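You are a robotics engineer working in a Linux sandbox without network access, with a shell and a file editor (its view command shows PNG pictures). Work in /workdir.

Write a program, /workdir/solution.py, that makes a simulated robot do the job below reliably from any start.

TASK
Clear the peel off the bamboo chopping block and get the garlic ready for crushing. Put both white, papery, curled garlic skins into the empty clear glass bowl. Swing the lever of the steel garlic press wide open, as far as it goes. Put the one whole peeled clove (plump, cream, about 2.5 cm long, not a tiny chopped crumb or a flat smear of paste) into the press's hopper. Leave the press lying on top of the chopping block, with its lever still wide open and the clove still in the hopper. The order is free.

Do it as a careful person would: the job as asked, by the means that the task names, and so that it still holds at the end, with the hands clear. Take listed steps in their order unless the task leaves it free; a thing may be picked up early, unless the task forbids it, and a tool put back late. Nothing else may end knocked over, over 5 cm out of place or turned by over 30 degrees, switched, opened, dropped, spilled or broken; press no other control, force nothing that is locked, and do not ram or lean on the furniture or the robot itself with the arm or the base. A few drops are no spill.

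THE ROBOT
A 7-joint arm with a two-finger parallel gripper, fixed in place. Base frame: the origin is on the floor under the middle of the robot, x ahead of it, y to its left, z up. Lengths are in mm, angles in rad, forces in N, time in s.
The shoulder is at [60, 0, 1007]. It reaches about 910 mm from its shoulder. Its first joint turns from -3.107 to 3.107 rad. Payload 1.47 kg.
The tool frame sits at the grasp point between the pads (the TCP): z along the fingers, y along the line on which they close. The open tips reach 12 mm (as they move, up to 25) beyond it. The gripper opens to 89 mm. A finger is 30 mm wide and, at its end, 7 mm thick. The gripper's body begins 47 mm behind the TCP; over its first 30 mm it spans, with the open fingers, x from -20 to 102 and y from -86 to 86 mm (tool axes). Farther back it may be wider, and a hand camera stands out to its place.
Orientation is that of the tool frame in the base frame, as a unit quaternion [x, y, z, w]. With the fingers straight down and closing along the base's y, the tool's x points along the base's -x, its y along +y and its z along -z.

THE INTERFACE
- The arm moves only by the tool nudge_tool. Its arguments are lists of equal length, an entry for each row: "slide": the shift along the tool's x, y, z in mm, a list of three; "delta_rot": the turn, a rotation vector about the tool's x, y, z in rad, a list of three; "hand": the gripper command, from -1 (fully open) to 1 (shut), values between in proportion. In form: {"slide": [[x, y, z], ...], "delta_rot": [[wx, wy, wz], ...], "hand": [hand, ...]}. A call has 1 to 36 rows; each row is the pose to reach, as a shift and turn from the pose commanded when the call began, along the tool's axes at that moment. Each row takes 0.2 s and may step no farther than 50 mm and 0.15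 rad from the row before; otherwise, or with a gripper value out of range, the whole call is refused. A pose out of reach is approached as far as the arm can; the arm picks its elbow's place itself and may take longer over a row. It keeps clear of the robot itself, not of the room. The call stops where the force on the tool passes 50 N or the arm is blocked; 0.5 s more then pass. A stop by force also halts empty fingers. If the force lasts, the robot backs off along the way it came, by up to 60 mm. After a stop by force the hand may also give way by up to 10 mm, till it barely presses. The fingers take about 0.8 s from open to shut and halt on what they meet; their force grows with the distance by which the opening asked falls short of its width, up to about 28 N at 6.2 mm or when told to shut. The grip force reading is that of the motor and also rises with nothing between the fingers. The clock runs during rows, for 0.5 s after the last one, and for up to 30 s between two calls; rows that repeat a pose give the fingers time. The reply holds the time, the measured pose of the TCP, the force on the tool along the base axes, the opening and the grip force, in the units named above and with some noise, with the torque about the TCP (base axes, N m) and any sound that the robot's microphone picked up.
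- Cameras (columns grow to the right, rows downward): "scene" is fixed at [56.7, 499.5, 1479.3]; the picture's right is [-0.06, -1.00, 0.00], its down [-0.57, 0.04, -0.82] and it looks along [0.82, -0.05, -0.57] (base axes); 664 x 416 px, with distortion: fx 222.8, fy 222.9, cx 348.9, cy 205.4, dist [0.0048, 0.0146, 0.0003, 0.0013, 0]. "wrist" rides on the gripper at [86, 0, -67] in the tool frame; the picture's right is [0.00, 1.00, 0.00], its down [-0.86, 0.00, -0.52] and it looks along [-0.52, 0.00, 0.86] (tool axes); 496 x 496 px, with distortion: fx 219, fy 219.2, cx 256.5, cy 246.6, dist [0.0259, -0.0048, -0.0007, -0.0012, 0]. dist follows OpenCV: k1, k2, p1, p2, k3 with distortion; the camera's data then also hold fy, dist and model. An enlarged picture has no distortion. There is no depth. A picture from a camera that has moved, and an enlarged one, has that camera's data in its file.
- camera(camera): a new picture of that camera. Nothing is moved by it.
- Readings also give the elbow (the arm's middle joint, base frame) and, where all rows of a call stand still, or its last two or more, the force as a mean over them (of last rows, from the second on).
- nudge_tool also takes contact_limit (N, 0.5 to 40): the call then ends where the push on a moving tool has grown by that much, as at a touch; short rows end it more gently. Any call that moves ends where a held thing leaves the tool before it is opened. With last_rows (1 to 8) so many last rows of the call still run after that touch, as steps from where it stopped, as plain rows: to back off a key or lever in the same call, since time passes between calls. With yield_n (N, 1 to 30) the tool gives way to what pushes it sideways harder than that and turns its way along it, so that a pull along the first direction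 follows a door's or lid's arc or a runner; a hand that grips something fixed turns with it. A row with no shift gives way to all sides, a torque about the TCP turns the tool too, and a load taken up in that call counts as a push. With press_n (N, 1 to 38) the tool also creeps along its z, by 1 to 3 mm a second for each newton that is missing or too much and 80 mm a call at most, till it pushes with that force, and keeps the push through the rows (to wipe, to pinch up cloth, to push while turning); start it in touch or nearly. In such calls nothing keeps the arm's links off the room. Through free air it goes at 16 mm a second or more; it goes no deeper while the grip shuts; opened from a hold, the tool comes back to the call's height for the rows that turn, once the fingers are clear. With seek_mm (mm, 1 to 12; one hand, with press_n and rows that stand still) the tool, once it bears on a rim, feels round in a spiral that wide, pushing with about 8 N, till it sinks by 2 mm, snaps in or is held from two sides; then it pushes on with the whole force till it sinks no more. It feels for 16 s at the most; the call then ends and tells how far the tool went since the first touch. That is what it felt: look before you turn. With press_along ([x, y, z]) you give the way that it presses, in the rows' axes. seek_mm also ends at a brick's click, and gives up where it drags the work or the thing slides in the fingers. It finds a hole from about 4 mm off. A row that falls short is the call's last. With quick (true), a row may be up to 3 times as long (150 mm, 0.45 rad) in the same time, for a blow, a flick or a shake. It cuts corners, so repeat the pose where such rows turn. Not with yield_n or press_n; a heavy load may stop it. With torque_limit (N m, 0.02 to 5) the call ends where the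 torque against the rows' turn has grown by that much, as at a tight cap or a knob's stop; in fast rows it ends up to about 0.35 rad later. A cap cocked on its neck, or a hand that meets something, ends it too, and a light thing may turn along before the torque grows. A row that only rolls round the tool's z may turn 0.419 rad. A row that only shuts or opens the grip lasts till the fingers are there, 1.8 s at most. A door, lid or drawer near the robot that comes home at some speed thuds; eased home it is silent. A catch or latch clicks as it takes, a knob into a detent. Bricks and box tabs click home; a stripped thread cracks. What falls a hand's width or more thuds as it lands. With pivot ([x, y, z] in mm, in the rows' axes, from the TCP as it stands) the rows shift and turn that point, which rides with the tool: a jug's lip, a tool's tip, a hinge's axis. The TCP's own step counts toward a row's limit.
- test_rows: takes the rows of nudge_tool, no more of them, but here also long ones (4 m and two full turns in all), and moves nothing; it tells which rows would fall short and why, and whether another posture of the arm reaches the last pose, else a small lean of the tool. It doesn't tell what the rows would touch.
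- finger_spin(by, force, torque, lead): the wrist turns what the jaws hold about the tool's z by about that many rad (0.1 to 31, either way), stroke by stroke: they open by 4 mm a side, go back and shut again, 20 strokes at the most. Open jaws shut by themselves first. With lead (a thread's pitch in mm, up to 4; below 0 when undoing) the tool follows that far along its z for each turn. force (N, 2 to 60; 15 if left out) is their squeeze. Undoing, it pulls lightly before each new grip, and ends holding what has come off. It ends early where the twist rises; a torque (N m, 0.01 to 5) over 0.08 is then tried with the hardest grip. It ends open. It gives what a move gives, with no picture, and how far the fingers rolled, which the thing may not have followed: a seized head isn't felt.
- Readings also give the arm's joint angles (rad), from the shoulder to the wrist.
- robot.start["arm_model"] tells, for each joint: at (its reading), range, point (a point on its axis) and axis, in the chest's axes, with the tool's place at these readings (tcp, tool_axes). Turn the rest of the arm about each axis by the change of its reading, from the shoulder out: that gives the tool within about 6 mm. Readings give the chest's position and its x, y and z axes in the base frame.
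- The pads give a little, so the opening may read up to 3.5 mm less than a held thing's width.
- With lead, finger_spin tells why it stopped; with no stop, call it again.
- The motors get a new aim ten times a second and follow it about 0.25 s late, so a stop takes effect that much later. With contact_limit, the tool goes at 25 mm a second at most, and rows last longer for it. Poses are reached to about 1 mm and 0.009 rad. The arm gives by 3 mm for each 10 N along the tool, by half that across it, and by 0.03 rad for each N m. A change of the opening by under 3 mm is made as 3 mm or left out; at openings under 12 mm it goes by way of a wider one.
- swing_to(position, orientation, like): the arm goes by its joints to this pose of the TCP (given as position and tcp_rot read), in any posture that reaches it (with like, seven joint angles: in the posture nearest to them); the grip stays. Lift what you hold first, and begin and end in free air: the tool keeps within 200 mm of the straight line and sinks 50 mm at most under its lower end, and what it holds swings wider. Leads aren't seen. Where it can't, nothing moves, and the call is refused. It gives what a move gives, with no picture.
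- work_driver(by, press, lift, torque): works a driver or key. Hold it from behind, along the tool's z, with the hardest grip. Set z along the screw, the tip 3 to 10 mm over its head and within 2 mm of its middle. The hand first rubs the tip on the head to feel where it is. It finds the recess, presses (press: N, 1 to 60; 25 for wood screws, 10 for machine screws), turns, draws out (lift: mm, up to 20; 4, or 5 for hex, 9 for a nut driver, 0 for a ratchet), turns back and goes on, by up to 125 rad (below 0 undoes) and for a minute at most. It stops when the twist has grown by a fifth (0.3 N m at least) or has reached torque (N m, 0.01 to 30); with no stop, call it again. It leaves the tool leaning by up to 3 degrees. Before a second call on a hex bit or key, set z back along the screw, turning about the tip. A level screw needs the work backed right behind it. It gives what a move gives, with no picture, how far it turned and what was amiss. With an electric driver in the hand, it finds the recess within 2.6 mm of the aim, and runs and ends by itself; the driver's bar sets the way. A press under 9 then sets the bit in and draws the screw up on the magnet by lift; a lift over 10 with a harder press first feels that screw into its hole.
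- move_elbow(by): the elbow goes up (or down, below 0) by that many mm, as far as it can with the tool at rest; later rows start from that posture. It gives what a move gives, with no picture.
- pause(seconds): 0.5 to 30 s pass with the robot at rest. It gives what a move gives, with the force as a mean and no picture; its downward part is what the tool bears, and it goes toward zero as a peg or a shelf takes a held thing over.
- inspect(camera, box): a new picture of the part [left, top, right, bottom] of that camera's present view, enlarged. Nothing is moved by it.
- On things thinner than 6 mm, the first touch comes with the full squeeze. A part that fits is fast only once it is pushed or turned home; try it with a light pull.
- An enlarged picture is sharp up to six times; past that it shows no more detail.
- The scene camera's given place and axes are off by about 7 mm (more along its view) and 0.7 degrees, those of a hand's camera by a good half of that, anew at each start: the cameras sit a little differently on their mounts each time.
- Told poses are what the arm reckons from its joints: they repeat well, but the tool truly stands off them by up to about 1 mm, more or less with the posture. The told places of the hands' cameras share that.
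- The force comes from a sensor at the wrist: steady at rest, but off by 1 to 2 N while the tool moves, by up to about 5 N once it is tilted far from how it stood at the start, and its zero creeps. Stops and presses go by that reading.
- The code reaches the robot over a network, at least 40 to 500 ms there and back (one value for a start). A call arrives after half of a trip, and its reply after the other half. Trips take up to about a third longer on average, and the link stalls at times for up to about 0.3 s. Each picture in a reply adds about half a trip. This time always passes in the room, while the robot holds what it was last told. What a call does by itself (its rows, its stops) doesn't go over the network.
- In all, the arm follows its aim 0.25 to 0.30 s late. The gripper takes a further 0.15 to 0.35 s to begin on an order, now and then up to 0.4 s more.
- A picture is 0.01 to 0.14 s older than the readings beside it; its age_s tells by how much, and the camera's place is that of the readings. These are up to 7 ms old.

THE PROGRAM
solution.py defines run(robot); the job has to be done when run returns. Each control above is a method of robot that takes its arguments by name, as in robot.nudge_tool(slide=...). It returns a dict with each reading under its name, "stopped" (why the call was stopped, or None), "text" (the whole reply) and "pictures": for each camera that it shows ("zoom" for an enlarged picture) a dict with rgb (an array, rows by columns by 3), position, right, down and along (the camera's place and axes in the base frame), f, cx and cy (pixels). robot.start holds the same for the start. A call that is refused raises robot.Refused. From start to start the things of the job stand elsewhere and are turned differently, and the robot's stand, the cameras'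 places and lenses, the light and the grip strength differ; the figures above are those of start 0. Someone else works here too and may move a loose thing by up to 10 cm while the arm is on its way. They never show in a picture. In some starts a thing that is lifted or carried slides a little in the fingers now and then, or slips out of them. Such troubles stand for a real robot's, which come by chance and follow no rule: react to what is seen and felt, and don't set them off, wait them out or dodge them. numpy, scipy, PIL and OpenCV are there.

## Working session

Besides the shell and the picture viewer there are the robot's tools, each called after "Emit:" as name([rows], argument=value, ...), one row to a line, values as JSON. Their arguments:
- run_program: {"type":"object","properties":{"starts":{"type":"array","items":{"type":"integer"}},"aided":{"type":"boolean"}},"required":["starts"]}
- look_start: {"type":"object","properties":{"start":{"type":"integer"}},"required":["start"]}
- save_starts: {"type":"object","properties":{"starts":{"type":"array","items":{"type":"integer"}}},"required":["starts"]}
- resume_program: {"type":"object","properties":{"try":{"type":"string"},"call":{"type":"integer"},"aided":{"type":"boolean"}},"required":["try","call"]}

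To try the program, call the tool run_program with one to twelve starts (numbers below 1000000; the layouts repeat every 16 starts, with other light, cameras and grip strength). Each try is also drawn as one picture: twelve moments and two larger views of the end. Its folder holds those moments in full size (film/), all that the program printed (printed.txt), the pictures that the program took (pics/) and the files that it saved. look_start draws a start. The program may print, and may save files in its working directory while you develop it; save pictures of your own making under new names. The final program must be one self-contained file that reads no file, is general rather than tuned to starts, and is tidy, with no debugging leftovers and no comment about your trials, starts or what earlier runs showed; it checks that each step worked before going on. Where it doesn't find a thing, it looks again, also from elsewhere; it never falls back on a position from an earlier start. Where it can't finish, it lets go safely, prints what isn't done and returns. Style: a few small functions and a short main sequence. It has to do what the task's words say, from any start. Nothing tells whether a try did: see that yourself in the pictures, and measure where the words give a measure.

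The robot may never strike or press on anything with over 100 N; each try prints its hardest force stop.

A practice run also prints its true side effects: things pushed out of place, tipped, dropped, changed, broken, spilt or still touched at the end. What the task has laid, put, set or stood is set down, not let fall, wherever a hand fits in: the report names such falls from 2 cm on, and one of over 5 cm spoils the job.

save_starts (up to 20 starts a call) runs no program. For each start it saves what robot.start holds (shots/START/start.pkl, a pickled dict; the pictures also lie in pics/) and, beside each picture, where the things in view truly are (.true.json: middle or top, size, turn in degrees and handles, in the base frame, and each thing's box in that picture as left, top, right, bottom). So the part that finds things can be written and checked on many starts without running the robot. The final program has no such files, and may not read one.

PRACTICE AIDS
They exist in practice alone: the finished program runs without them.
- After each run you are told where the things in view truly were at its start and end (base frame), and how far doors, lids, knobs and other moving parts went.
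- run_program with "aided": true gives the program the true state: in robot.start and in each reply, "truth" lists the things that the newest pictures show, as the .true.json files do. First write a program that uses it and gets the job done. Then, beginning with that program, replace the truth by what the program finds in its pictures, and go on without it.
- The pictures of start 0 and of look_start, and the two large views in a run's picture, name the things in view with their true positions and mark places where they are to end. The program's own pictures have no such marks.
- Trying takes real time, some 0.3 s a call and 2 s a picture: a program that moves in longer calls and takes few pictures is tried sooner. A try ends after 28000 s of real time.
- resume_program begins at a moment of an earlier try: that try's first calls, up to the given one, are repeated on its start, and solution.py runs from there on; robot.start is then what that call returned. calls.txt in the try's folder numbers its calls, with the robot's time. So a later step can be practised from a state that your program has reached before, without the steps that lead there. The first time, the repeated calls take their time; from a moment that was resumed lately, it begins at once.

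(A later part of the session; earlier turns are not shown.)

View /workdir/tmp/m.png

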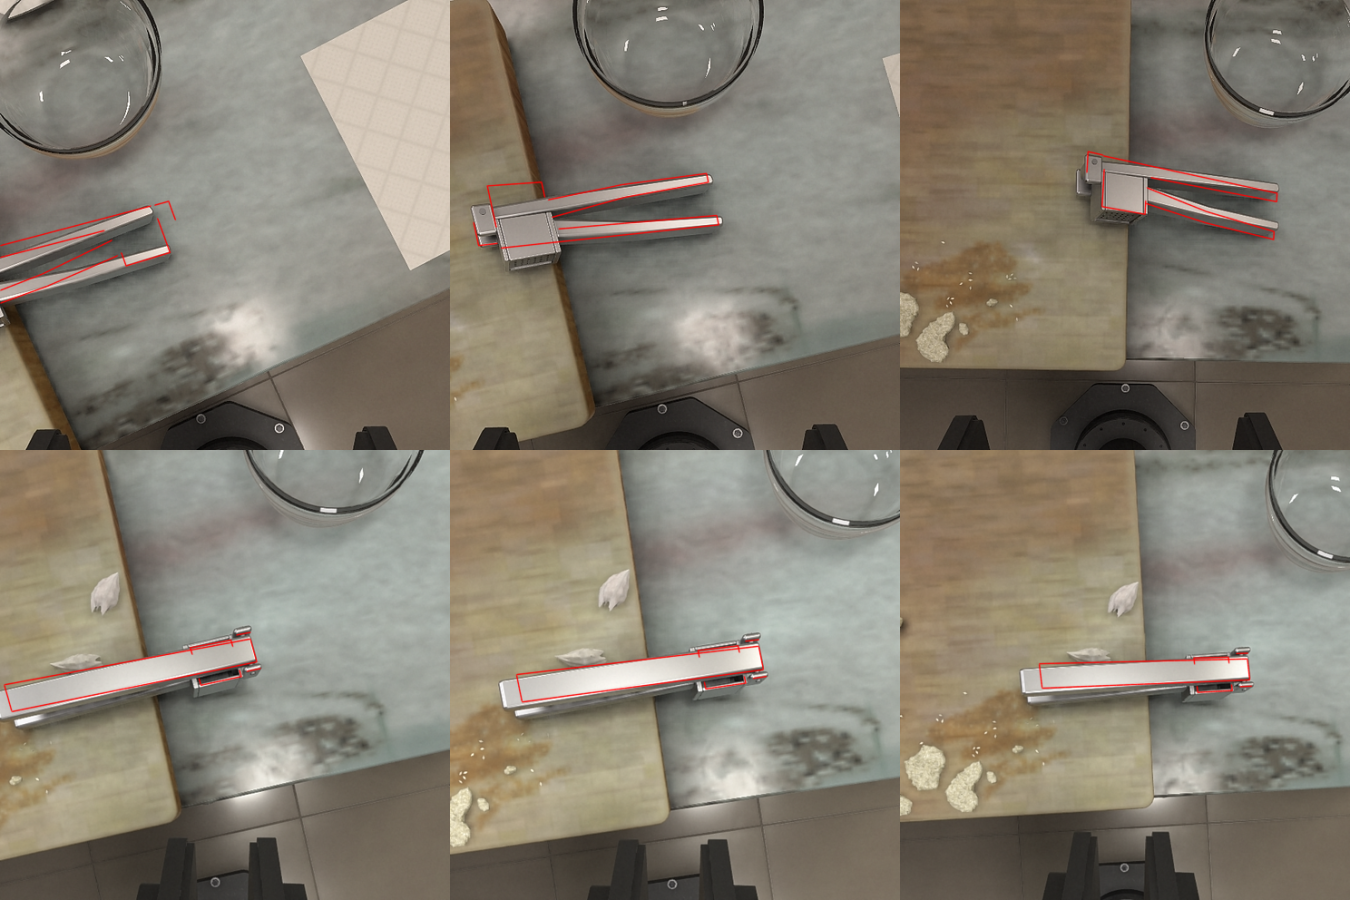

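```bash
cd /workdir && wc -l dev/main.py && sed -n 1,380p dev/main.py
```

```text
1034 dev/main.py
"""Puts the garlic skins into the glass bowl, lays the press open on the chopping block and loads the clove.

Lengths are in mm, angles in rad. A pose of the hand is [x, y, z of the finger tips, yaw, lean along x, lean along y].
A place of a thing is [x, y, z of what it stands on, heading]; the press's origin is under its hinge.
"""
from contextlib import suppress
from functools import partial
from itertools import chain, product
from types import SimpleNamespace

import cv2
import numpy as np
from scipy import ndimage
from scipy.optimize import least_squares
from scipy.spatial.transform import Rotation

UP = np.array([0.0, 0.0, 1.0])
FULL_OPEN, PINCH_OPEN, TIP_LENGTH = 89.0, 33.0, 25.0
WRIST_BACK, WRIST_SIDE, ARM_REACH = 272.0, 76.0, 644.0
CAMERA_FROM_TIPS, CAMERA_TILT = np.array([86.0, 0.0, -92.0]), 0.54
SURVEY = [((370, -220, 320), np.pi, -CAMERA_TILT), ((370, 220, 320), np.pi, -CAMERA_TILT),
          ((440, 30, 270), np.pi / 2, 0.0), ((440, -30, 270), 3 * np.pi / 2, 0.0)]
SURVEY_SHIFTS = [(0, 0, 0), (60, -130, 30), (60, 130, 30)]
VIEWPOINTS = [(-60, 0, 0), (-70, 80, 0), (-70, -80, 0), (50, 0, 0)]
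WORK_MIDDLE, WORK_HALF = (550, 0), (330, 600)

BLOCK_HALF, BLOCK_HEIGHT = np.array([175.0, 225.0]), 43.0
BOWL_RADIUS, BOWL_HEIGHT, BOWL_FLOOR = 70.0, 65.0, 5.0
HINGE, HOPPER, PRESS_GRIP = np.array([0, 0, 35.5]), np.array([25.0, 0, 29]), np.array([31.0, 0, 6])
PRESS_LENGTH, LEVER_GRIP, ROLL_GRIP, LEVER_SLANT, WIDE_OPEN = 181.0, 125.0, 150.0, np.radians(67), np.radians(140)
# Length, width, and brightness, yellowness and olive tint against the wood, each with its spread.
LOOKS = {"skin": ((32, 17.5, 0.15, -0.22, -0.12), (5, 2.8, 0.21, 0.035, 0.025)),
         "clove": ((25.5, 18.5, 0.18, -0.05, 0.03), (3.5, 2.2, 0.21, 0.02, 0.018))}


class Setback(Exception):
    """A step did not work out; the hand lets go, and the step begins again with a new look."""


class Missing(Setback):
    """A thing was looked for from all sides in vain; the step is given up."""


def expect(condition, complaint):
    if not condition:
        raise Setback(complaint)


# ---------------------------------------------------------------- geometry

def heading(angle):
    return np.stack([np.cos(angle), np.sin(angle), np.zeros_like(angle)], -1)


def wrap(angle, period=2 * np.pi):
    return (angle + period / 2) % period - period / 2


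def apart(a, b):
    """Distance seen from above."""
    return np.linalg.norm(a[..., :2] - b[..., :2], axis=-1)


def off_line(point, start, end):
    """Distance from a line segment, seen from above."""
    start, way = start[..., :2], end[..., :2] - start[..., :2]
    share = np.clip(np.sum((point[..., :2] - start) * way, -1) / (np.sum(way ** 2, -1) + 1e-9), 0, 1)
    return apart(start + share[..., None] * way, point)


def placed(points, place):
    """Points of a thing in the base frame, for one place or for many."""
    points, place = np.asarray(points, float), np.asarray(place, float)
    place = place.reshape(place.shape[:-1] + (1,) * (points.ndim - 1) + (4,))
    flat = (points[..., 0] + 1j * points[..., 1]) * np.exp(1j * place[..., 3])
    return np.stack([flat.real, flat.imag, points[..., 2] + 0 * flat.real], -1) + place[..., :3]


def relative(points, place):
    """Points of the base frame in the axes of a thing."""
    return placed(points - place[:3], [0, 0, 0, -place[3]])


def grid(middle, half, step):
    x, y = np.meshgrid(*(np.arange(-h, h + step / 2, step) for h in np.broadcast_to(half, 2)))
    return np.stack([x, y, 0 * x], -1) + middle[:3]


def pose_at(tips, yaw, pitch=0.0):
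    return np.r_[tips, yaw, pitch * heading(yaw)[:2]]


def raised(pose, by):
    return pose + np.r_[by * UP, 0, 0, 0]


def tool_axes(pose):
    return (Rotation.from_rotvec([pose[5], -pose[4], 0]) * Rotation.from_euler("ZY", [pose[3], np.pi])).as_matrix()


def backed(pose, by):
    return pose - np.r_[by * tool_axes(pose)[:, 2], 0, 0, 0]


# ---------------------------------------------------------------- the hand's camera

class View:
    """A picture of the hand's camera; mount is the error of the camera's told place and axes."""

    def __init__(self, picture, tcp, axes, opening, mount):
        self.rgb, self.tcp, self.axes, self.opening = picture["rgb"], tcp, axes, opening
        self.lens = np.array([[picture["f"], 0, picture["cx"]], [0, picture.get("fy", picture["f"]), picture["cy"]],
                              [0, 0, 1]])
        self.dist = np.array(picture.get("dist", np.zeros(5)), float)
        self.told = picture["position"], np.stack([picture[k] for k in ("right", "down", "along")], 1)
        r, g, b = np.log(cv2.GaussianBlur(self.rgb.astype(np.float32), (0, 0), 0.7) + 4).transpose(2, 0, 1)
        self.tones = np.dstack([(r + g + b) / 3, (r + g) / 2 - b, r - g])
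        self.edges = edge_field(self.tones, 1.5)
        self.remount(mount)
        self.hide_hand()

    def remount(self, mount):
        position, frame = self.told
        self.position = position + frame @ mount[:3]
        self.frame = frame @ Rotation.from_rotvec(mount[3:]).as_matrix()

    def project(self, points):
        local = (points - self.position) @ self.frame
        x, y = np.moveaxis(np.clip(local[..., :2] / np.maximum(local[..., 2:], 1.0), -2.5, 2.5), -1, 0)
        k1, k2, p1, p2, _ = self.dist
        r2 = x * x + y * y
        radial = 1 + k1 * r2 + k2 * r2 * r2
        bent = np.stack([x * radial + 2 * p1 * x * y + p2 * (r2 + 2 * x * x),
                         y * radial + 2 * p2 * x * y + p1 * (r2 + 2 * y * y)], -1)
        return bent * np.diag(self.lens)[:2] + self.lens[:2, 2]

    def sights(self, pixels):
        """Unit rays through pixels, in the camera's axes."""
        flat = cv2.undistortPoints(np.reshape(pixels, (-1, 1, 2)).astype(float), self.lens, self.dist)[:, 0]
        rays = np.c_[flat, np.ones(len(flat))]
        return rays / np.linalg.norm(rays, axis=1, keepdims=True)

    def sample(self, image, points):
        return cv2.remap(image, self.project(points).astype(np.float32), None, cv2.INTER_LINEAR)

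    def hide(self, points):
        cv2.fillConvexPoly(self.free, cv2.convexHull(self.project(points).reshape(-1, 2).astype(np.int32)), 0)

    def hide_hand(self):
        self.free = np.ones(self.rgb.shape[:2], np.uint8)
        gap = self.opening / 2
        tip = np.sqrt(55 ** 2 - (gap - 9) ** 2) - 28
        boxes = [((-22, 24), (-95, 95), (-60, -42))]
        for side in (-1, 1):
            boxes += [((-18, 18), side * np.array([gap - 2, gap + 10]), (-30, tip)),
                      ((-18, 18), side * np.array([gap - 2, gap + 22]), (-45, tip - 18)),
                      ((-18, 20), side * np.array([gap - 12, gap + 44]), (-55, tip - 45))]
        for box in boxes:
            self.hide(np.stack(np.meshgrid(*box), -1) @ self.axes.T + self.tcp)


def matched_sights(views):
    sift = cv2.SIFT_create(1500, contrastThreshold=0.008)
    found = [sift.detectAndCompute(cv2.cvtColor(v.rgb, cv2.COLOR_RGB2GRAY), v.free) for v in views]
    pairs = []
    for i, j in zip(*np.tril_indices(len(views), -1)):
        good = [a for a, b in cv2.BFMatcher().knnMatch(found[i][1], found[j][1], k=2) if a.distance < 0.8 * b.distance]
        if good:
            pairs.append((views[i], views[i].sights([found[i][0][m.queryIdx].pt for m in good]),
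                          views[j], views[j].sights([found[j][0][m.trainIdx].pt for m in good])))
    return pairs


def cross_sights(pairs):
    """Where each pair of rays comes closest, and the angle by which they miss."""
    points, misses = [], []
    for first, a, second, b in pairs:
        a, b, base = a @ first.frame.T, b @ second.frame.T, second.position - first.position
        normal = np.cross(a, b)
        square = np.sum(normal ** 2, 1) + 1e-9
        far_a, far_b = (np.sum(np.cross(base, ray) * normal, 1) / square for ray in (b, a))
        points.append((first.position + far_a[:, None] * a + second.position + far_b[:, None] * b) / 2)
        misses.append(normal @ base / np.sqrt(square) / np.hypot(far_a, far_b))
    return np.concatenate(points), np.concatenate(misses)


def calibrate(views):
    """The mount that makes the views agree, and the heights of the points that they share."""
    pairs, scale, error = matched_sights(views), np.repeat([3, 0.006], 3), np.zeros(6)

    def misses(guess, keep):
        for view in views:
            view.remount(guess * scale)
        return np.r_[cross_sights(pairs)[1][keep] / 0.0015, guess]

    for gate in (0.03, 0.008, 0.004):
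        points, miss = cross_sights(pairs)
        keep = (np.abs(miss) < gate) & (np.abs(points[:, 2] - np.median(points[:, 2])) < 120)
        error = least_squares(misses, error, args=(keep,), loss="cauchy", f_scale=gate / 0.004).x
        misses(error, keep)
    return error * scale, cross_sights(pairs)[0][keep, 2]


def counter_height(heights):
    """The level with the most points on it and on a block's top above it."""
    levels = np.arange(heights.min(), heights.max(), 0.5)[:, None]
    votes = [np.exp(-((heights - levels - step) / 4) ** 2).sum(1) for step in (0, BLOCK_HEIGHT)]
    return levels[np.argmax(votes[0] * votes[1]), 0]


# ---------------------------------------------------------------- rigid things, found by their edges

def wire(*lines, step, weight=1.0):
    """Strokes along lines and their mirror images, each as two ends of x, y, z and a weight (below 0: no edge)."""
    strokes = []
    for line in lines:
        for a, b in zip(line[:-1], line[1:]):
            stops = np.linspace([*a, weight], [*b, weight], max(2, round(np.linalg.norm(np.subtract(a, b)) / step) + 1))
            strokes += list(zip(stops[:-1], stops[1:]))
    return np.concatenate([strokes, np.multiply(strokes, [1, -1, 1, 1])])


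def lever_wire(angle):
    """The sides of the lever's upper face, which is its back when shut and its belly when thrown over."""
    face = 41 if angle < np.pi / 2 else 29
    strokes = wire([(-4, 9.5, face), (PRESS_LENGTH, 9.5, face + 2)], step=6)
    strokes[..., :3] = (strokes[..., :3] - HINGE) @ Rotation.from_euler("y", angle).as_matrix() + HINGE
    return strokes


# A model is a list of parts, all of which have to show.
BLOCK = [wire(BLOCK_HALF[[0, 1, 1]] * [(1, 0, 0), (1, 1, 0), (-1, 1, 0), (-1, 0, 0)], step=12)]
BOWL = [wire((BOWL_RADIUS - 1) * heading(np.linspace(0, np.pi, 37)) + (BOWL_HEIGHT - 1) * UP, step=6)]
HOPPER_SIDES = wire([(7.5, 10, 29), (7.5, 15.5, 29), (42.5, 15.5, 29), (42.5, 10, 29)], [(-6, 15, 40), (6, 15, 40)], step=2.5)
SHUT_PRESS = [HOPPER_SIDES,
              np.concatenate([lever_wire(0), wire([(5, 2, 41), (175, 2, 43)], step=6, weight=-0.7),
                              wire([(-40, 9.5, 41), (-14, 9.5, 41)], [(191, 9.5, 43), (217, 9.5, 43)], step=5, weight=-1)]),
              wire([(-4, 0, 41), (-4, 9, 41)], [(PRESS_LENGTH, 0, 43), (PRESS_LENGTH, 9, 43)], step=2.5)]
OPEN_PRESS = [HOPPER_SIDES,
              wire([(7.5, 0, 29), (7.5, 10, 29)], [(42.5, 0, 29), (42.5, 10, 29)], step=1.5),
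              wire([(46, 9.5, 28), (105, 9.5, 15), (180, 9.5, 8.5)], step=8)]
PRESS_PROFILE = [[[(7.5, 15.5, 29), (7.5, 15.5, 0), (44, 15.5, 0), (44, 15.5, 11)], [(6, 15, 40), (-6, 15, 40), (-6, 15, 24)]],
                 [[(8, 9.5, 42), (PRESS_LENGTH, 9.5, 44), (PRESS_LENGTH, 9.5, 36), (50, 9.5, 33)]],
                 [[(47, 9.5, 24), (105, 9.5, 14), (180, 9.5, 7.5), (180, 9.5, 0), (105, 9.5, 4), (47, 9.5, 11)]]]


def shut_lie(side, pitch):
    """The model and the grip of a shut press that is rolled onto a side (-1, 0, 1) and pitched handle down."""
    turn = Rotation.from_euler("xy", [side * np.pi / 2, pitch + 0.04 * abs(side)]).as_matrix()
    profile = [np.split(wire(*lines, step=5), 2)[int(side < 0)] for lines in PRESS_PROFILE]
    rise = -np.min(np.concatenate(profile)[..., :3] * (1, -1, 1) @ turn[2]) * UP
    model = [np.dstack([part[..., :3] @ turn.T + rise, part[..., 3:]]) for part in (profile if side else SHUT_PRESS)]
    grip = turn @ ((70, -8 * side, 25) if side else PRESS_GRIP) + rise
    return SimpleNamespace(model=model, grip=grip, side=side, pitch=pitch, shut=True)


UPRIGHT = [shut_lie(0, 0), SimpleNamespace(model=OPEN_PRESS, grip=PRESS_GRIP, side=0, pitch=0, shut=False)]
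FALLEN = [shut_lie(side, pitch) for side in (0, -1, 1) for pitch in (0, 0.33, -0.28, -0.42) if side or pitch]


def edge_field(tones, blur):
    """How clearly an edge runs through each pixel, as a vector that points along twice its direction."""
    down, across = np.gradient(cv2.GaussianBlur(tones[..., :2], (0, 0), 0.6), axis=(0, 1))
    slope = across + 1j * down
    field = -np.sum(slope ** 2, 2) / (np.sum(np.abs(slope) ** 2, 2) + 0.05 ** 2)
    return cv2.GaussianBlur(np.dstack([field.real, field.imag]), (0, 0), blur)


def stroke_vectors(ends, strokes):
    """The edge field that strokes with these ends would have."""
    way = ends[..., 1, :] - ends[..., 0, :]
    return heading(2 * np.arctan2(way[..., 1], way[..., 0]))[..., :2] * strokes[:, 0, 3:]


def disc(radius):
    return cv2.getStructuringElement(cv2.MORPH_ELLIPSE, (2 * radius + 1,) * 2)


def sweep(views, model, middle, half, count=3, turns=np.arange(0, 2 * np.pi, 0.05), step=2.0):
    """The likeliest rough places of a model on the level of middle."""
    strokes = np.concatenate(model)
    reach = int(np.hypot(*strokes[..., :2].T).max() / step) + 2
    points = grid(middle[:3] + np.median(strokes[..., 2]) * UP, np.add(half, reach * step), step)
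    seen = [cv2.erode(v.sample(v.free, points), disc(3))[..., None] for v in views]
    field = sum(edge_field(v.sample(v.tones, points), 0.7) * s for v, s in zip(views, seen)) / (sum(seen) + np.float32(0.5))
    scores = []
    for ends in placed(strokes, np.outer(turns, [0, 0, 0, 1])):
        stencil = np.zeros((2 * reach + 1, 2 * reach + 1, 2), np.float32)
        x, y, _ = np.round(ends.mean(1).T / step).astype(int) + reach
        np.add.at(stencil, (y, x), stroke_vectors(ends, strokes))
        scores.append(cv2.matchTemplate(field, stencil, cv2.TM_CCORR))
    best, turn, places = np.max(scores, 0), np.argmax(scores, 0), []
    for _ in range(count):
        y, x = np.unravel_index(best.argmax(), best.shape)
        places.append(np.r_[points[y + reach, x + reach, :2], middle[2], turns[turn[y, x]]])
        cv2.circle(best, (int(x), int(y)), int(30 / step), 0, -1)
    return places


def agreement(views, model, places):
    """How well the views show the model at each of the places, from 0 to 1."""
    parts = []
    for strokes in model:
        total, count = 0.3, 1.0
        for view in views:
            ends = view.project(placed(strokes, places))
            pixels = ends.mean(-2).astype(np.float32)
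            seen, edges = (cv2.remap(image, pixels, None, cv2.INTER_LINEAR) for image in (view.free, view.edges))
            total = total + np.sum(seen * np.sum(edges * stroke_vectors(ends, strokes), -1), 1)
            count = count + np.sum(seen * (strokes[:, 0, 3] > 0), 1)
        parts.append(np.clip(total / count, 0.02, 1))
    return np.exp(np.mean(np.log(parts), 0))


def settle(views, model, place):
    """The place near the given one at which the model agrees best, and its agreement."""
    steps = np.linspace(-1, 1, 9)
    steps = np.stack(np.meshgrid(steps, steps, 0, 1.5 * steps / np.concatenate(model).max()), -1).reshape(-1, 4)
    for span in (6, 3, 1):
        scores = agreement(views, model, place + span * steps)
        place = place + span * steps[scores.argmax()]
    return SimpleNamespace(place=place, score=scores.max(), model=model)


# ---------------------------------------------------------------- bits of garlic, found by their outlines

def crispness(tones, seen):
    """How far the slopes of the colour stand out of the ground's grain."""
    tones = np.dstack([cv2.GaussianBlur(tones[..., k], (0, 0), blur) for k, blur in enumerate((0.8, 1.3, 1.3))])
    slopes = np.stack(np.gradient(tones - cv2.GaussianBlur(tones, (0, 0), 3), axis=(0, 1)), 2)
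    plain = seen
    for _ in range(4):
        weights = np.linalg.inv(np.cov(slopes[plain][::7].reshape(-1, 3).T)).astype(np.float32)
        crisp = np.sqrt(np.sum(slopes @ weights * slopes, (2, 3)) / 6)
        plain = seen & (crisp < 2)
    return crisp * seen


def enclosed(edges):
    patches, _ = ndimage.label(cv2.morphologyEx(np.uint8(edges), cv2.MORPH_CLOSE, disc(3)) == 0)
    ground = (np.bincount(patches.ravel())[patches] > 4000) & (patches > 0)
    return cv2.dilate(cv2.erode(np.uint8(~ground), disc(11)), disc(8))


def outlines(mask):
    return cv2.findContours(np.uint8(mask), cv2.RETR_LIST, cv2.CHAIN_APPROX_NONE)[0]


def smooth_patches(edges):
    """Outlines of what lies between the edges, also where these have a gap; they part a bit from its neighbours."""
    cores, _ = ndimage.label(cv2.erode(np.uint8(~edges), disc(8)))
    areas = np.bincount(cores.ravel())
    return [outlines(cv2.dilate(np.uint8(cores == k), disc(11)))[0] for k in np.flatnonzero((areas > 30) & (areas < 1500))]


def describe(points, tones, sharpness):
    light, yellow, red = np.median(tones, 0)
    unlike = np.linalg.norm(tones[:, 1:] - (yellow, red), axis=1)
    points = points[unlike <= max(0.1, np.median(unlike))]
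    spread, axes = np.linalg.eigh(np.cov(points[:, :2].T))
    size = 4 * np.sqrt(spread[::-1])
    looks = np.r_[size, light, yellow, yellow - red]
    misfits = {kind: np.sum(((looks - usual) / leeway) ** 2) for kind, (usual, leeway) in LOOKS.items()}
    kind, score = min(misfits, key=misfits.get), sharpness * np.sqrt(len(points) / 1400)
    return SimpleNamespace(place=np.r_[points.mean(0), np.arctan2(axes[1, 1], axes[0, 1])], size=size, looks=looks,
                           score=score, misfit=misfits[kind], kind=kind if misfits[kind] < 11 and score > 4 else "scrap")


def find_bits(view, middle, half, wood):
    """The small things that lie on the level of middle, the clearest first."""
    points = grid(middle, half, 0.5)
    seen = cv2.erode(view.sample(view.free, points + 7 * UP), disc(6)) > 0
    if seen.mean() < 0.05:
        return []
    tones = view.sample(view.tones, points + 7 * UP)
    crisp = crispness(tones, seen)
    ridge = np.log(cv2.dilate(crisp, disc(2)) + 0.1)
    tones = cv2.GaussianBlur(tones, (0, 0), 1.5) - wood
    pale = cv2.morphologyEx(np.uint8(seen & (tones[..., 2] - tones[..., 1] > 0.07)), cv2.MORPH_OPEN, disc(5))
    whole, bits = ndimage.binary_erosion(seen), []
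```

```bash
cd /workdir && sed -n 380,720p dev/main.py
```

```text
    whole, bits = ndimage.binary_erosion(seen), []

    def described(*lists):
        for outline in chain(*lists):
            rim = outline[:, 0, 1], outline[:, 0, 0]
            if 200 < cv2.contourArea(outline) < 9000 and whole[rim].all():
                blob = cv2.drawContours(np.zeros_like(pale), [outline], 0, 1, -1) > 0
                yield describe(points[blob], tones[blob], np.exp(ridge[rim].mean()))

    found = list(described(outlines(pale), *(outlines(enclosed(crisp > level)) for level in (1.9, 2.4, 3, 4, 5.5))))
    found += [b for b in described(*(smooth_patches(crisp > level) for level in (2.4, 3, 4))) if b.kind == "clove"]
    for bit in sorted(found, key=lambda b: (b.kind == "scrap", -b.score)):
        if bit.score > 2.2 and all(apart(bit.place, other.place) > 14 for other in bits):
            bits.append(bit)
    return bits


def bit_outline(bit):
    return placed(heading(np.arange(0, 2 * np.pi, 0.2)) * np.r_[bit.size / 2, 0] + 7 * UP, bit.place)


# ---------------------------------------------------------------- the arm

class Arm:
    def __init__(self, robot):
        self.robot, self.state, self.jaws, self.mount = robot, robot.start, FULL_OPEN, np.zeros(6)
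        self.shoulder = np.array(robot.start["chest position"]) + robot.start["arm_model"]["point"][0]
        self.safe_height = self.shoulder[2] + 140
        self.finder = View(robot.start["pictures"]["wrist"], self.tcp, self.axes, self.jaws, self.mount)

    @property
    def tcp(self):
        return np.array(self.state["position"], float)

    @property
    def axes(self):
        return Rotation.from_quat(self.state["tcp_rot"]).as_matrix()

    @property
    def pose(self):
        _, y, z = self.axes.T
        lean = z[:2] / np.sinc(np.arccos(np.clip(-z[2], -1, 1)) / np.pi)
        y = Rotation.from_rotvec([-lean[1], lean[0], 0]).apply(y)
        wound = self.easy_yaw(self.tcp) - self.state["joint angles"][6]
        return np.r_[self.tcp + TIP_LENGTH * z, wound + wrap(np.arctan2(-y[0], y[1]) - wound), lean]

    @property
    def holding(self):
        return self.state["gripper_force"] > 2.5 and self.state["opening"] > 4

    def bearing(self, point):
        return np.arctan2(point[..., 1] - self.shoulder[1], point[..., 0] - self.shoulder[0])

    def easy_yaw(self, point, like=None, period=2 * np.pi):
        """The yaw in the middle of the wrist's range over a point, or the nearest to it that equals like."""
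        middle = self.bearing(point) + np.pi
        return middle if like is None else middle + wrap(like - middle, period)

    def spare_reach(self, tips, along):
        wrist = tips - WRIST_BACK * along - self.shoulder
        axial = np.sum(wrist * along, -1)
        return ARM_REACH - np.hypot(axial, np.sqrt(np.sum(wrist ** 2, -1) - axial ** 2) - WRIST_SIDE)

    def in_reach(self, pose):
        """The pose, leant outward as far as it takes to reach it."""
        for lean in np.arange(0, 0.8, 0.02):
            leant = pose + np.r_[0, 0, 0, 0, lean * heading(self.bearing(pose))[:2]]
            if self.spare_reach(leant[:3], tool_axes(leant)[:, 2]) >= 0:
                break
        return leant

    def nudge(self, slides, turns, **limits):
        self.state = self.robot.nudge_tool(slide=np.array(slides).tolist(), delta_rot=np.array(turns).tolist(),
                                           hand=[float(1 - 2 * self.jaws / FULL_OPEN)] * len(slides), **limits)

    def set_jaws(self, opening):
        self.jaws = opening
        self.nudge(np.zeros((3, 3)), np.zeros((3, 3)))

    def follow(self, poses, step=40.0, turn=0.13, **limits):
        """Moves through the poses; tells whether it came to their end."""
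        path = [self.pose]
        for pose in map(self.in_reach, poses):
            way = pose - path[-1]
            count = np.ceil(max(np.linalg.norm(way[:3]) / step, (abs(way[3]) + np.hypot(*way[4:])) / turn, 1))
            path += list(np.linspace(path[-1], pose, int(count) + 1)[1:])
        for first in range(1, len(path), 36):
            rows, tcp, axes = path[first:first + 36], self.tcp, self.axes
            self.nudge([(row[:3] - TIP_LENGTH * tool_axes(row)[:, 2] - tcp) @ axes for row in rows],
                       [Rotation.from_matrix(axes.T @ tool_axes(row)).as_rotvec() for row in rows], **limits)
            miss = self.pose - rows[-1]
            if self.state["stopped"] or np.linalg.norm(miss[:3]) > 12 or np.linalg.norm(miss[3:]) > 0.08:
                return False
        return True

    def shift(self, by, **how):
        return self.follow([self.pose + np.r_[by, 0, 0, 0]], **how)

    def swing(self, pose):
        """Goes by the joints, into a posture with the elbow up; where that is refused it stays."""
        axes = tool_axes(pose)
        like = [self.bearing(pose), 0.2, 0, 1.7, 0, 1.3, self.easy_yaw(pose) - pose[3]]
        with suppress(self.robot.Refused):
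            self.state = self.robot.swing_to(position=(pose[:3] - TIP_LENGTH * axes[:, 2]).tolist(),
                                             orientation=Rotation.from_matrix(axes).as_quat().tolist(),
                                             like=np.clip(like, -3, 3).tolist())

    def rise(self):
        return self.pose[2] > self.safe_height - 10 or self.shift((self.safe_height - self.pose[2]) * UP)

    def travel(self, pose, jaws=None):
        """Goes to a pose by way of a height at which nothing is in the way, and sets the jaws up there."""
        expect(self.rise(), "the hand could not rise")
        above = self.in_reach(np.r_[pose[:2], max(pose[2], self.safe_height), pose[3:]])
        if not self.holding:
            self.swing(above)
            self.jaws = jaws or self.jaws
        expect(self.follow([above, pose]), "the hand did not get where it was going")

    def carry(self, tips, yaw=None, **how):
        """Moves what is held; a small slide in the fingers only interrupts the move."""
        for _ in range(3):
            arrived = self.follow([pose_at(tips, self.pose[3] if yaw is None else yaw)], **{"step": 20, "turn": 0.1, **how})
            expect(self.holding, "what was carried slipped out")
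            if arrived:
                return
        raise Setback("the way is blocked")

    def lower(self, tips, slack, touch=2):
        """Feels its way down over the last slack mm; gives the height over tips at which it stopped."""
        yaw = self.pose[3]
        if self.follow([pose_at(tips + slack * UP, yaw)], step=10, contact_limit=touch + 1):
            self.follow([pose_at(tips - 5 * UP, yaw)], step=2, contact_limit=touch)
        return self.pose[2] - tips[2]

    def pinch(self, lift, force):
        """Rises by lift (below 0: bears down) and shuts the jaws bit by bit, no farther than the force takes."""
        self.shift(lift * UP)
        for opening in np.arange(self.jaws - 7, 6, -3.1):
            self.set_jaws(opening)
            if self.state["gripper_force"] > force:
                self.set_jaws(opening)
                if self.state["gripper_force"] > force:
                    return
        raise Setback("nothing came between the fingers")

    def release(self):
        self.set_jaws(min(FULL_OPEN, self.state["opening"] + 15))

    def let_go(self):
        """Sets down whatever is held, and rises clear."""
        if self.holding:
            self.shift(-330 * UP, step=5, contact_limit=3)
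        self.release()
        self.rise()

    def view(self, point=None, half=None):
        """A picture of the hand's camera, enlarged around a point if one is given."""
        if point is None:
            picture = self.robot.camera(camera="wrist")["pictures"]["wrist"]
        else:
            finder, size = self.finder, self.finder.rgb.shape[0]
            point = finder.tcp + finder.axes @ self.axes.T @ (point[:3] - self.tcp)
            half = np.clip(half * finder.lens[0, 0] / ((point - finder.position) @ finder.frame[:, 2]), size / 12, size / 2)
            middle = np.clip(finder.project(point), half, size - half)
            box = [int(edge) for edge in np.r_[middle - half, middle + half]]
            picture = self.robot.inspect(camera="wrist", box=box)["pictures"]["zoom"]
        return View(picture, self.tcp, self.axes, self.state["opening"], self.mount)

    def put_camera(self, position, yaw, pitch, jaws=None):
        self.travel(pose_at(position - tool_axes(pose_at(position, yaw, pitch)) @ CAMERA_FROM_TIPS, yaw, pitch), jaws)

    def look_down(self, point, half, offset=VIEWPOINTS[0], facing=0.0):
        """Looks straight down from a little beside the point, which keeps the glare off it."""
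        position = placed(offset, np.r_[point[:2], self.safe_height + 125, facing])
        position += max(0, 260 - apart(position, self.shoulder)) * heading(self.bearing(position))
        self.put_camera(position, facing + np.pi, -CAMERA_TILT)
        return self.view(point, half)

    def survey(self, shift):
        views = []
        for offset, yaw, pitch in SURVEY:
            self.put_camera(self.shoulder + offset + shift, yaw, pitch, FULL_OPEN)
            views.append(self.view())
        return views


# ---------------------------------------------------------------- what is where

class Kitchen:
    """The latest sightings, and the ways of looking again."""

    def __init__(self, arm):
        self.arm, self.bits, self.mishaps, self.doubted, self.grips = arm, [], [], [], []
        self.bowl = self.press = self.lie = self.lever = None
        self.skins_in_bowl, self.loaded = 0, False
        for shift in SURVEY_SHIFTS:
            self.views = arm.survey(shift)
            if self.find_block():
                return
        raise Missing("the chopping block was not found")

    def find_block(self):
        self.arm.mount, heights = calibrate(self.views)
        for view in self.views:
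            view.hide_hand()
        self.counter = counter_height(heights)
        top = np.r_[WORK_MIDDLE, self.counter + BLOCK_HEIGHT]
        guess, = sweep(self.views, BLOCK, top, WORK_HALF, 1, np.arange(-np.pi / 2, np.pi / 2, 0.035), 4.0)
        found = settle(self.views, BLOCK, guess)
        self.block, self.arm.safe_height = found.place, top[2] + 220
        face = placed(grid(np.zeros(3), BLOCK_HALF - (55, 25), 4), self.block)
        self.wood = np.median(np.concatenate([v.sample(v.tones, face)[v.sample(v.free, face) > 0] for v in self.views]), 0)
        return found.score > 0.25

    def inside_block(self, points):
        return np.min(BLOCK_HALF - np.abs(relative(points, self.block)[..., :2]), -1)

    def on_ground(self, point):
        return np.r_[point[:2], self.block[2] if self.inside_block(point[:3]) > 0 else self.counter]

    def spots(self, model, middle, known):
        """Where to look for a thing: at the known spots, then wherever older and newer surveys suggest it."""
        yield from known
        for shift in [None] + SURVEY_SHIFTS:
            if shift is not None:
                self.views = self.arm.survey(shift)
            for level in (self.counter, self.block[2]):
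                guesses = sweep(self.views, model, np.r_[WORK_MIDDLE, level], WORK_HALF)
                fits = sorted((settle(self.views, model, guess) for guess in guesses), key=lambda fit: -fit.score)
                yield from (placed(middle, fit.place) for fit in fits if self.on_ground(fit.place)[2] == level)

    def see_bowl(self, view, spot):
        """Tells whether the view shows a see-through bowl near the spot, and notes its place."""
        guess, = sweep([view], BOWL, self.on_ground(spot), 120, 1, [0.0])
        found = settle([view], BOWL, guess)
        rings = (placed(BOWL[0][..., :3] * (size, size, 1), found.place) for size in (0.65, 1.25))
        within, around = (np.median(view.sample(view.tones, ring)[..., 0]) for ring in rings)
        seen = found.score > 0.55 and abs(within - around) < 0.4
        if seen:
            self.bowl = found.place * [1, 1, 1, 0]
        return seen

    def find_bowl(self):
        for spot in self.spots(BOWL, np.zeros(3), [] if self.bowl is None else [self.bowl[:3]]):
            if self.see_bowl(self.arm.look_down(spot + BOWL_HEIGHT * UP, 130), spot):
                return
        raise Missing("the bowl was not found")

    def track_bowl(self):
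        """Finds the bowl again, if it can from where the hand is."""
        if not self.see_bowl(self.arm.view(), self.bowl):
            self.find_bowl()

    def count_skins_in_bowl(self):
        self.find_bowl()
        floor = self.bowl[:3] + BOWL_FLOOR * UP
        bits = find_bits(self.arm.view(floor, 70), floor, 65, self.wood)
        area = sum(b.size.prod() for b in bits if apart(b.place, floor) < 42 and b.score > 4 and b.looks[4] < -0.05)
        self.skins_in_bowl = int(area > 350) + int(area > 790)

    def fit_press(self, view, spot, lies):
        """The fits near a spot for those ways of lying that the ground there allows."""
        fits = []
        for lie, level in product(lies, (self.counter, self.block[2])):
            for guess in [] if lie.pitch and level > self.counter else sweep([view], lie.model, np.r_[spot[:2], level], 150):
                front, middle, end = (self.on_ground(placed([along, 0, 0], guess))[2] for along in (10, 50, 170))
                if (front - end) * lie.pitch > 0 if lie.pitch else max(front, end) <= middle == level:
                    fits.append(SimpleNamespace(lie=lie, **vars(settle([view], lie.model, guess))))
        return fits

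    def find_press(self):
        middle = np.array([50.0, 0, 0])
        known = [] if self.press is None else [placed(middle, self.press)] + self.mishaps[:1]
        for spot in self.spots(SHUT_PRESS, middle, known):
            for _ in range(2):
                view = self.arm.look_down(self.on_ground(spot) + 30 * UP, 180, (-90, 0, 0), self.arm.bearing(spot))
                fits = self.fit_press(view, spot, UPRIGHT)
                if not any(fit.score > (0.52 if fit.lie.shut else 0.62) for fit in fits):
                    fits += self.fit_press(view, spot, FALLEN)
                found = max(fits, key=lambda fit: fit.score + 0.06 * abs(fit.lie.side), default=None)
                if found is None or found.score < 0.25:
                    break
                if apart(placed(middle, found.place), spot) < 30 and found.score > 0.42:
                    return self.read_press(view, found)
                spot = placed(middle, found.place)
        raise Missing("the press was not found")

    def read_press(self, view, found):
        self.press, self.lie, self.lever, self.loaded = found.place, found.lie, 0.0, False
        if not self.lie.shut:
            angles = np.radians(np.arange(40, 151, 2))
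            self.lever = max(angles, key=lambda angle: agreement([view], [lever_wire(angle)], found.place[None]))
            inside = placed(grid(HOPPER - 14 * UP, (13, 11), 0.5), self.press)
            close = self.arm.view(placed(HOPPER, self.press), 60)
            self.loaded = np.mean(close.sample(close.tones, inside)[..., 1] - self.wood[1] > -0.16) > 0.15

    def still_there(self, model, place, around, least=0.55):
        """Whether a thing, seen from just over one of its points, is in its place; one found there anew is."""
        if any(apart(place, earlier) < 3 for earlier in self.doubted):
            return True
        found = settle([self.arm.view(placed(around, place), 110)], model, place)
        there = found.score > least and apart(placed(around, found.place), placed(around, place)) < 6
        self.doubted = [] if there else [place]
        return there

    def expect_press(self, around):
        expect(self.still_there(self.lie.model, self.press, around, 0.35 if self.lie.shut else 0.55),
               "the press is no longer where it was")

    def solids(self):
        """Points on the bowl, the press's body and its lever, as separate convex shapes."""
        shapes = []
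        if self.bowl is not None:
            rim = BOWL[0][:, 0, :3]
            shapes.append(placed(np.concatenate([rim, rim * [0.9, 0.9, 0.5], rim * [0.5, 0.5, 0]]), self.bowl))
        if self.press is not None:
            body = np.concatenate(OPEN_PRESS)[:, 0, :3]
            shapes += [placed(np.concatenate([body, body * [1, 1, 0]]), self.press),
                       placed(lever_wire(self.lever)[:, 0, :3], self.press)]
        return shapes

    def note_bits(self, view, spot, half):
        """Replaces what is known of the bits around a spot by what the view shows."""
        for shape in self.solids():
            view.hide(shape)
        fresh = []
        for level in (self.counter, self.block[2]):
            for bit in find_bits(view, np.r_[spot[:2], level], half, self.wood):
                sight = bit.place[:3] - view.position
                bit.on_block = self.inside_block(bit.place[:3] + sight * (self.block[2] - level) / sight[2]) > 0
                within = np.abs(bit.place[:2] - spot[:2]).max() < half - 20 and apart(bit.place, self.arm.shoulder) > 220
                if within and bit.on_block == (level > self.counter) and bit.size[0] < 70:
                    fresh.append(bit)
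        self.bits = fresh + [bit for bit in self.bits if np.abs(bit.place[:2] - spot[:2]).max() > half - 28
                             and all(apart(bit.place, other.place) > 14 for other in fresh)]

    def look_for_bits(self, spot, half=140, offset=VIEWPOINTS[0]):
        self.note_bits(self.arm.look_down(self.on_ground(spot), half, offset), spot, half)

    def quarters(self):
```

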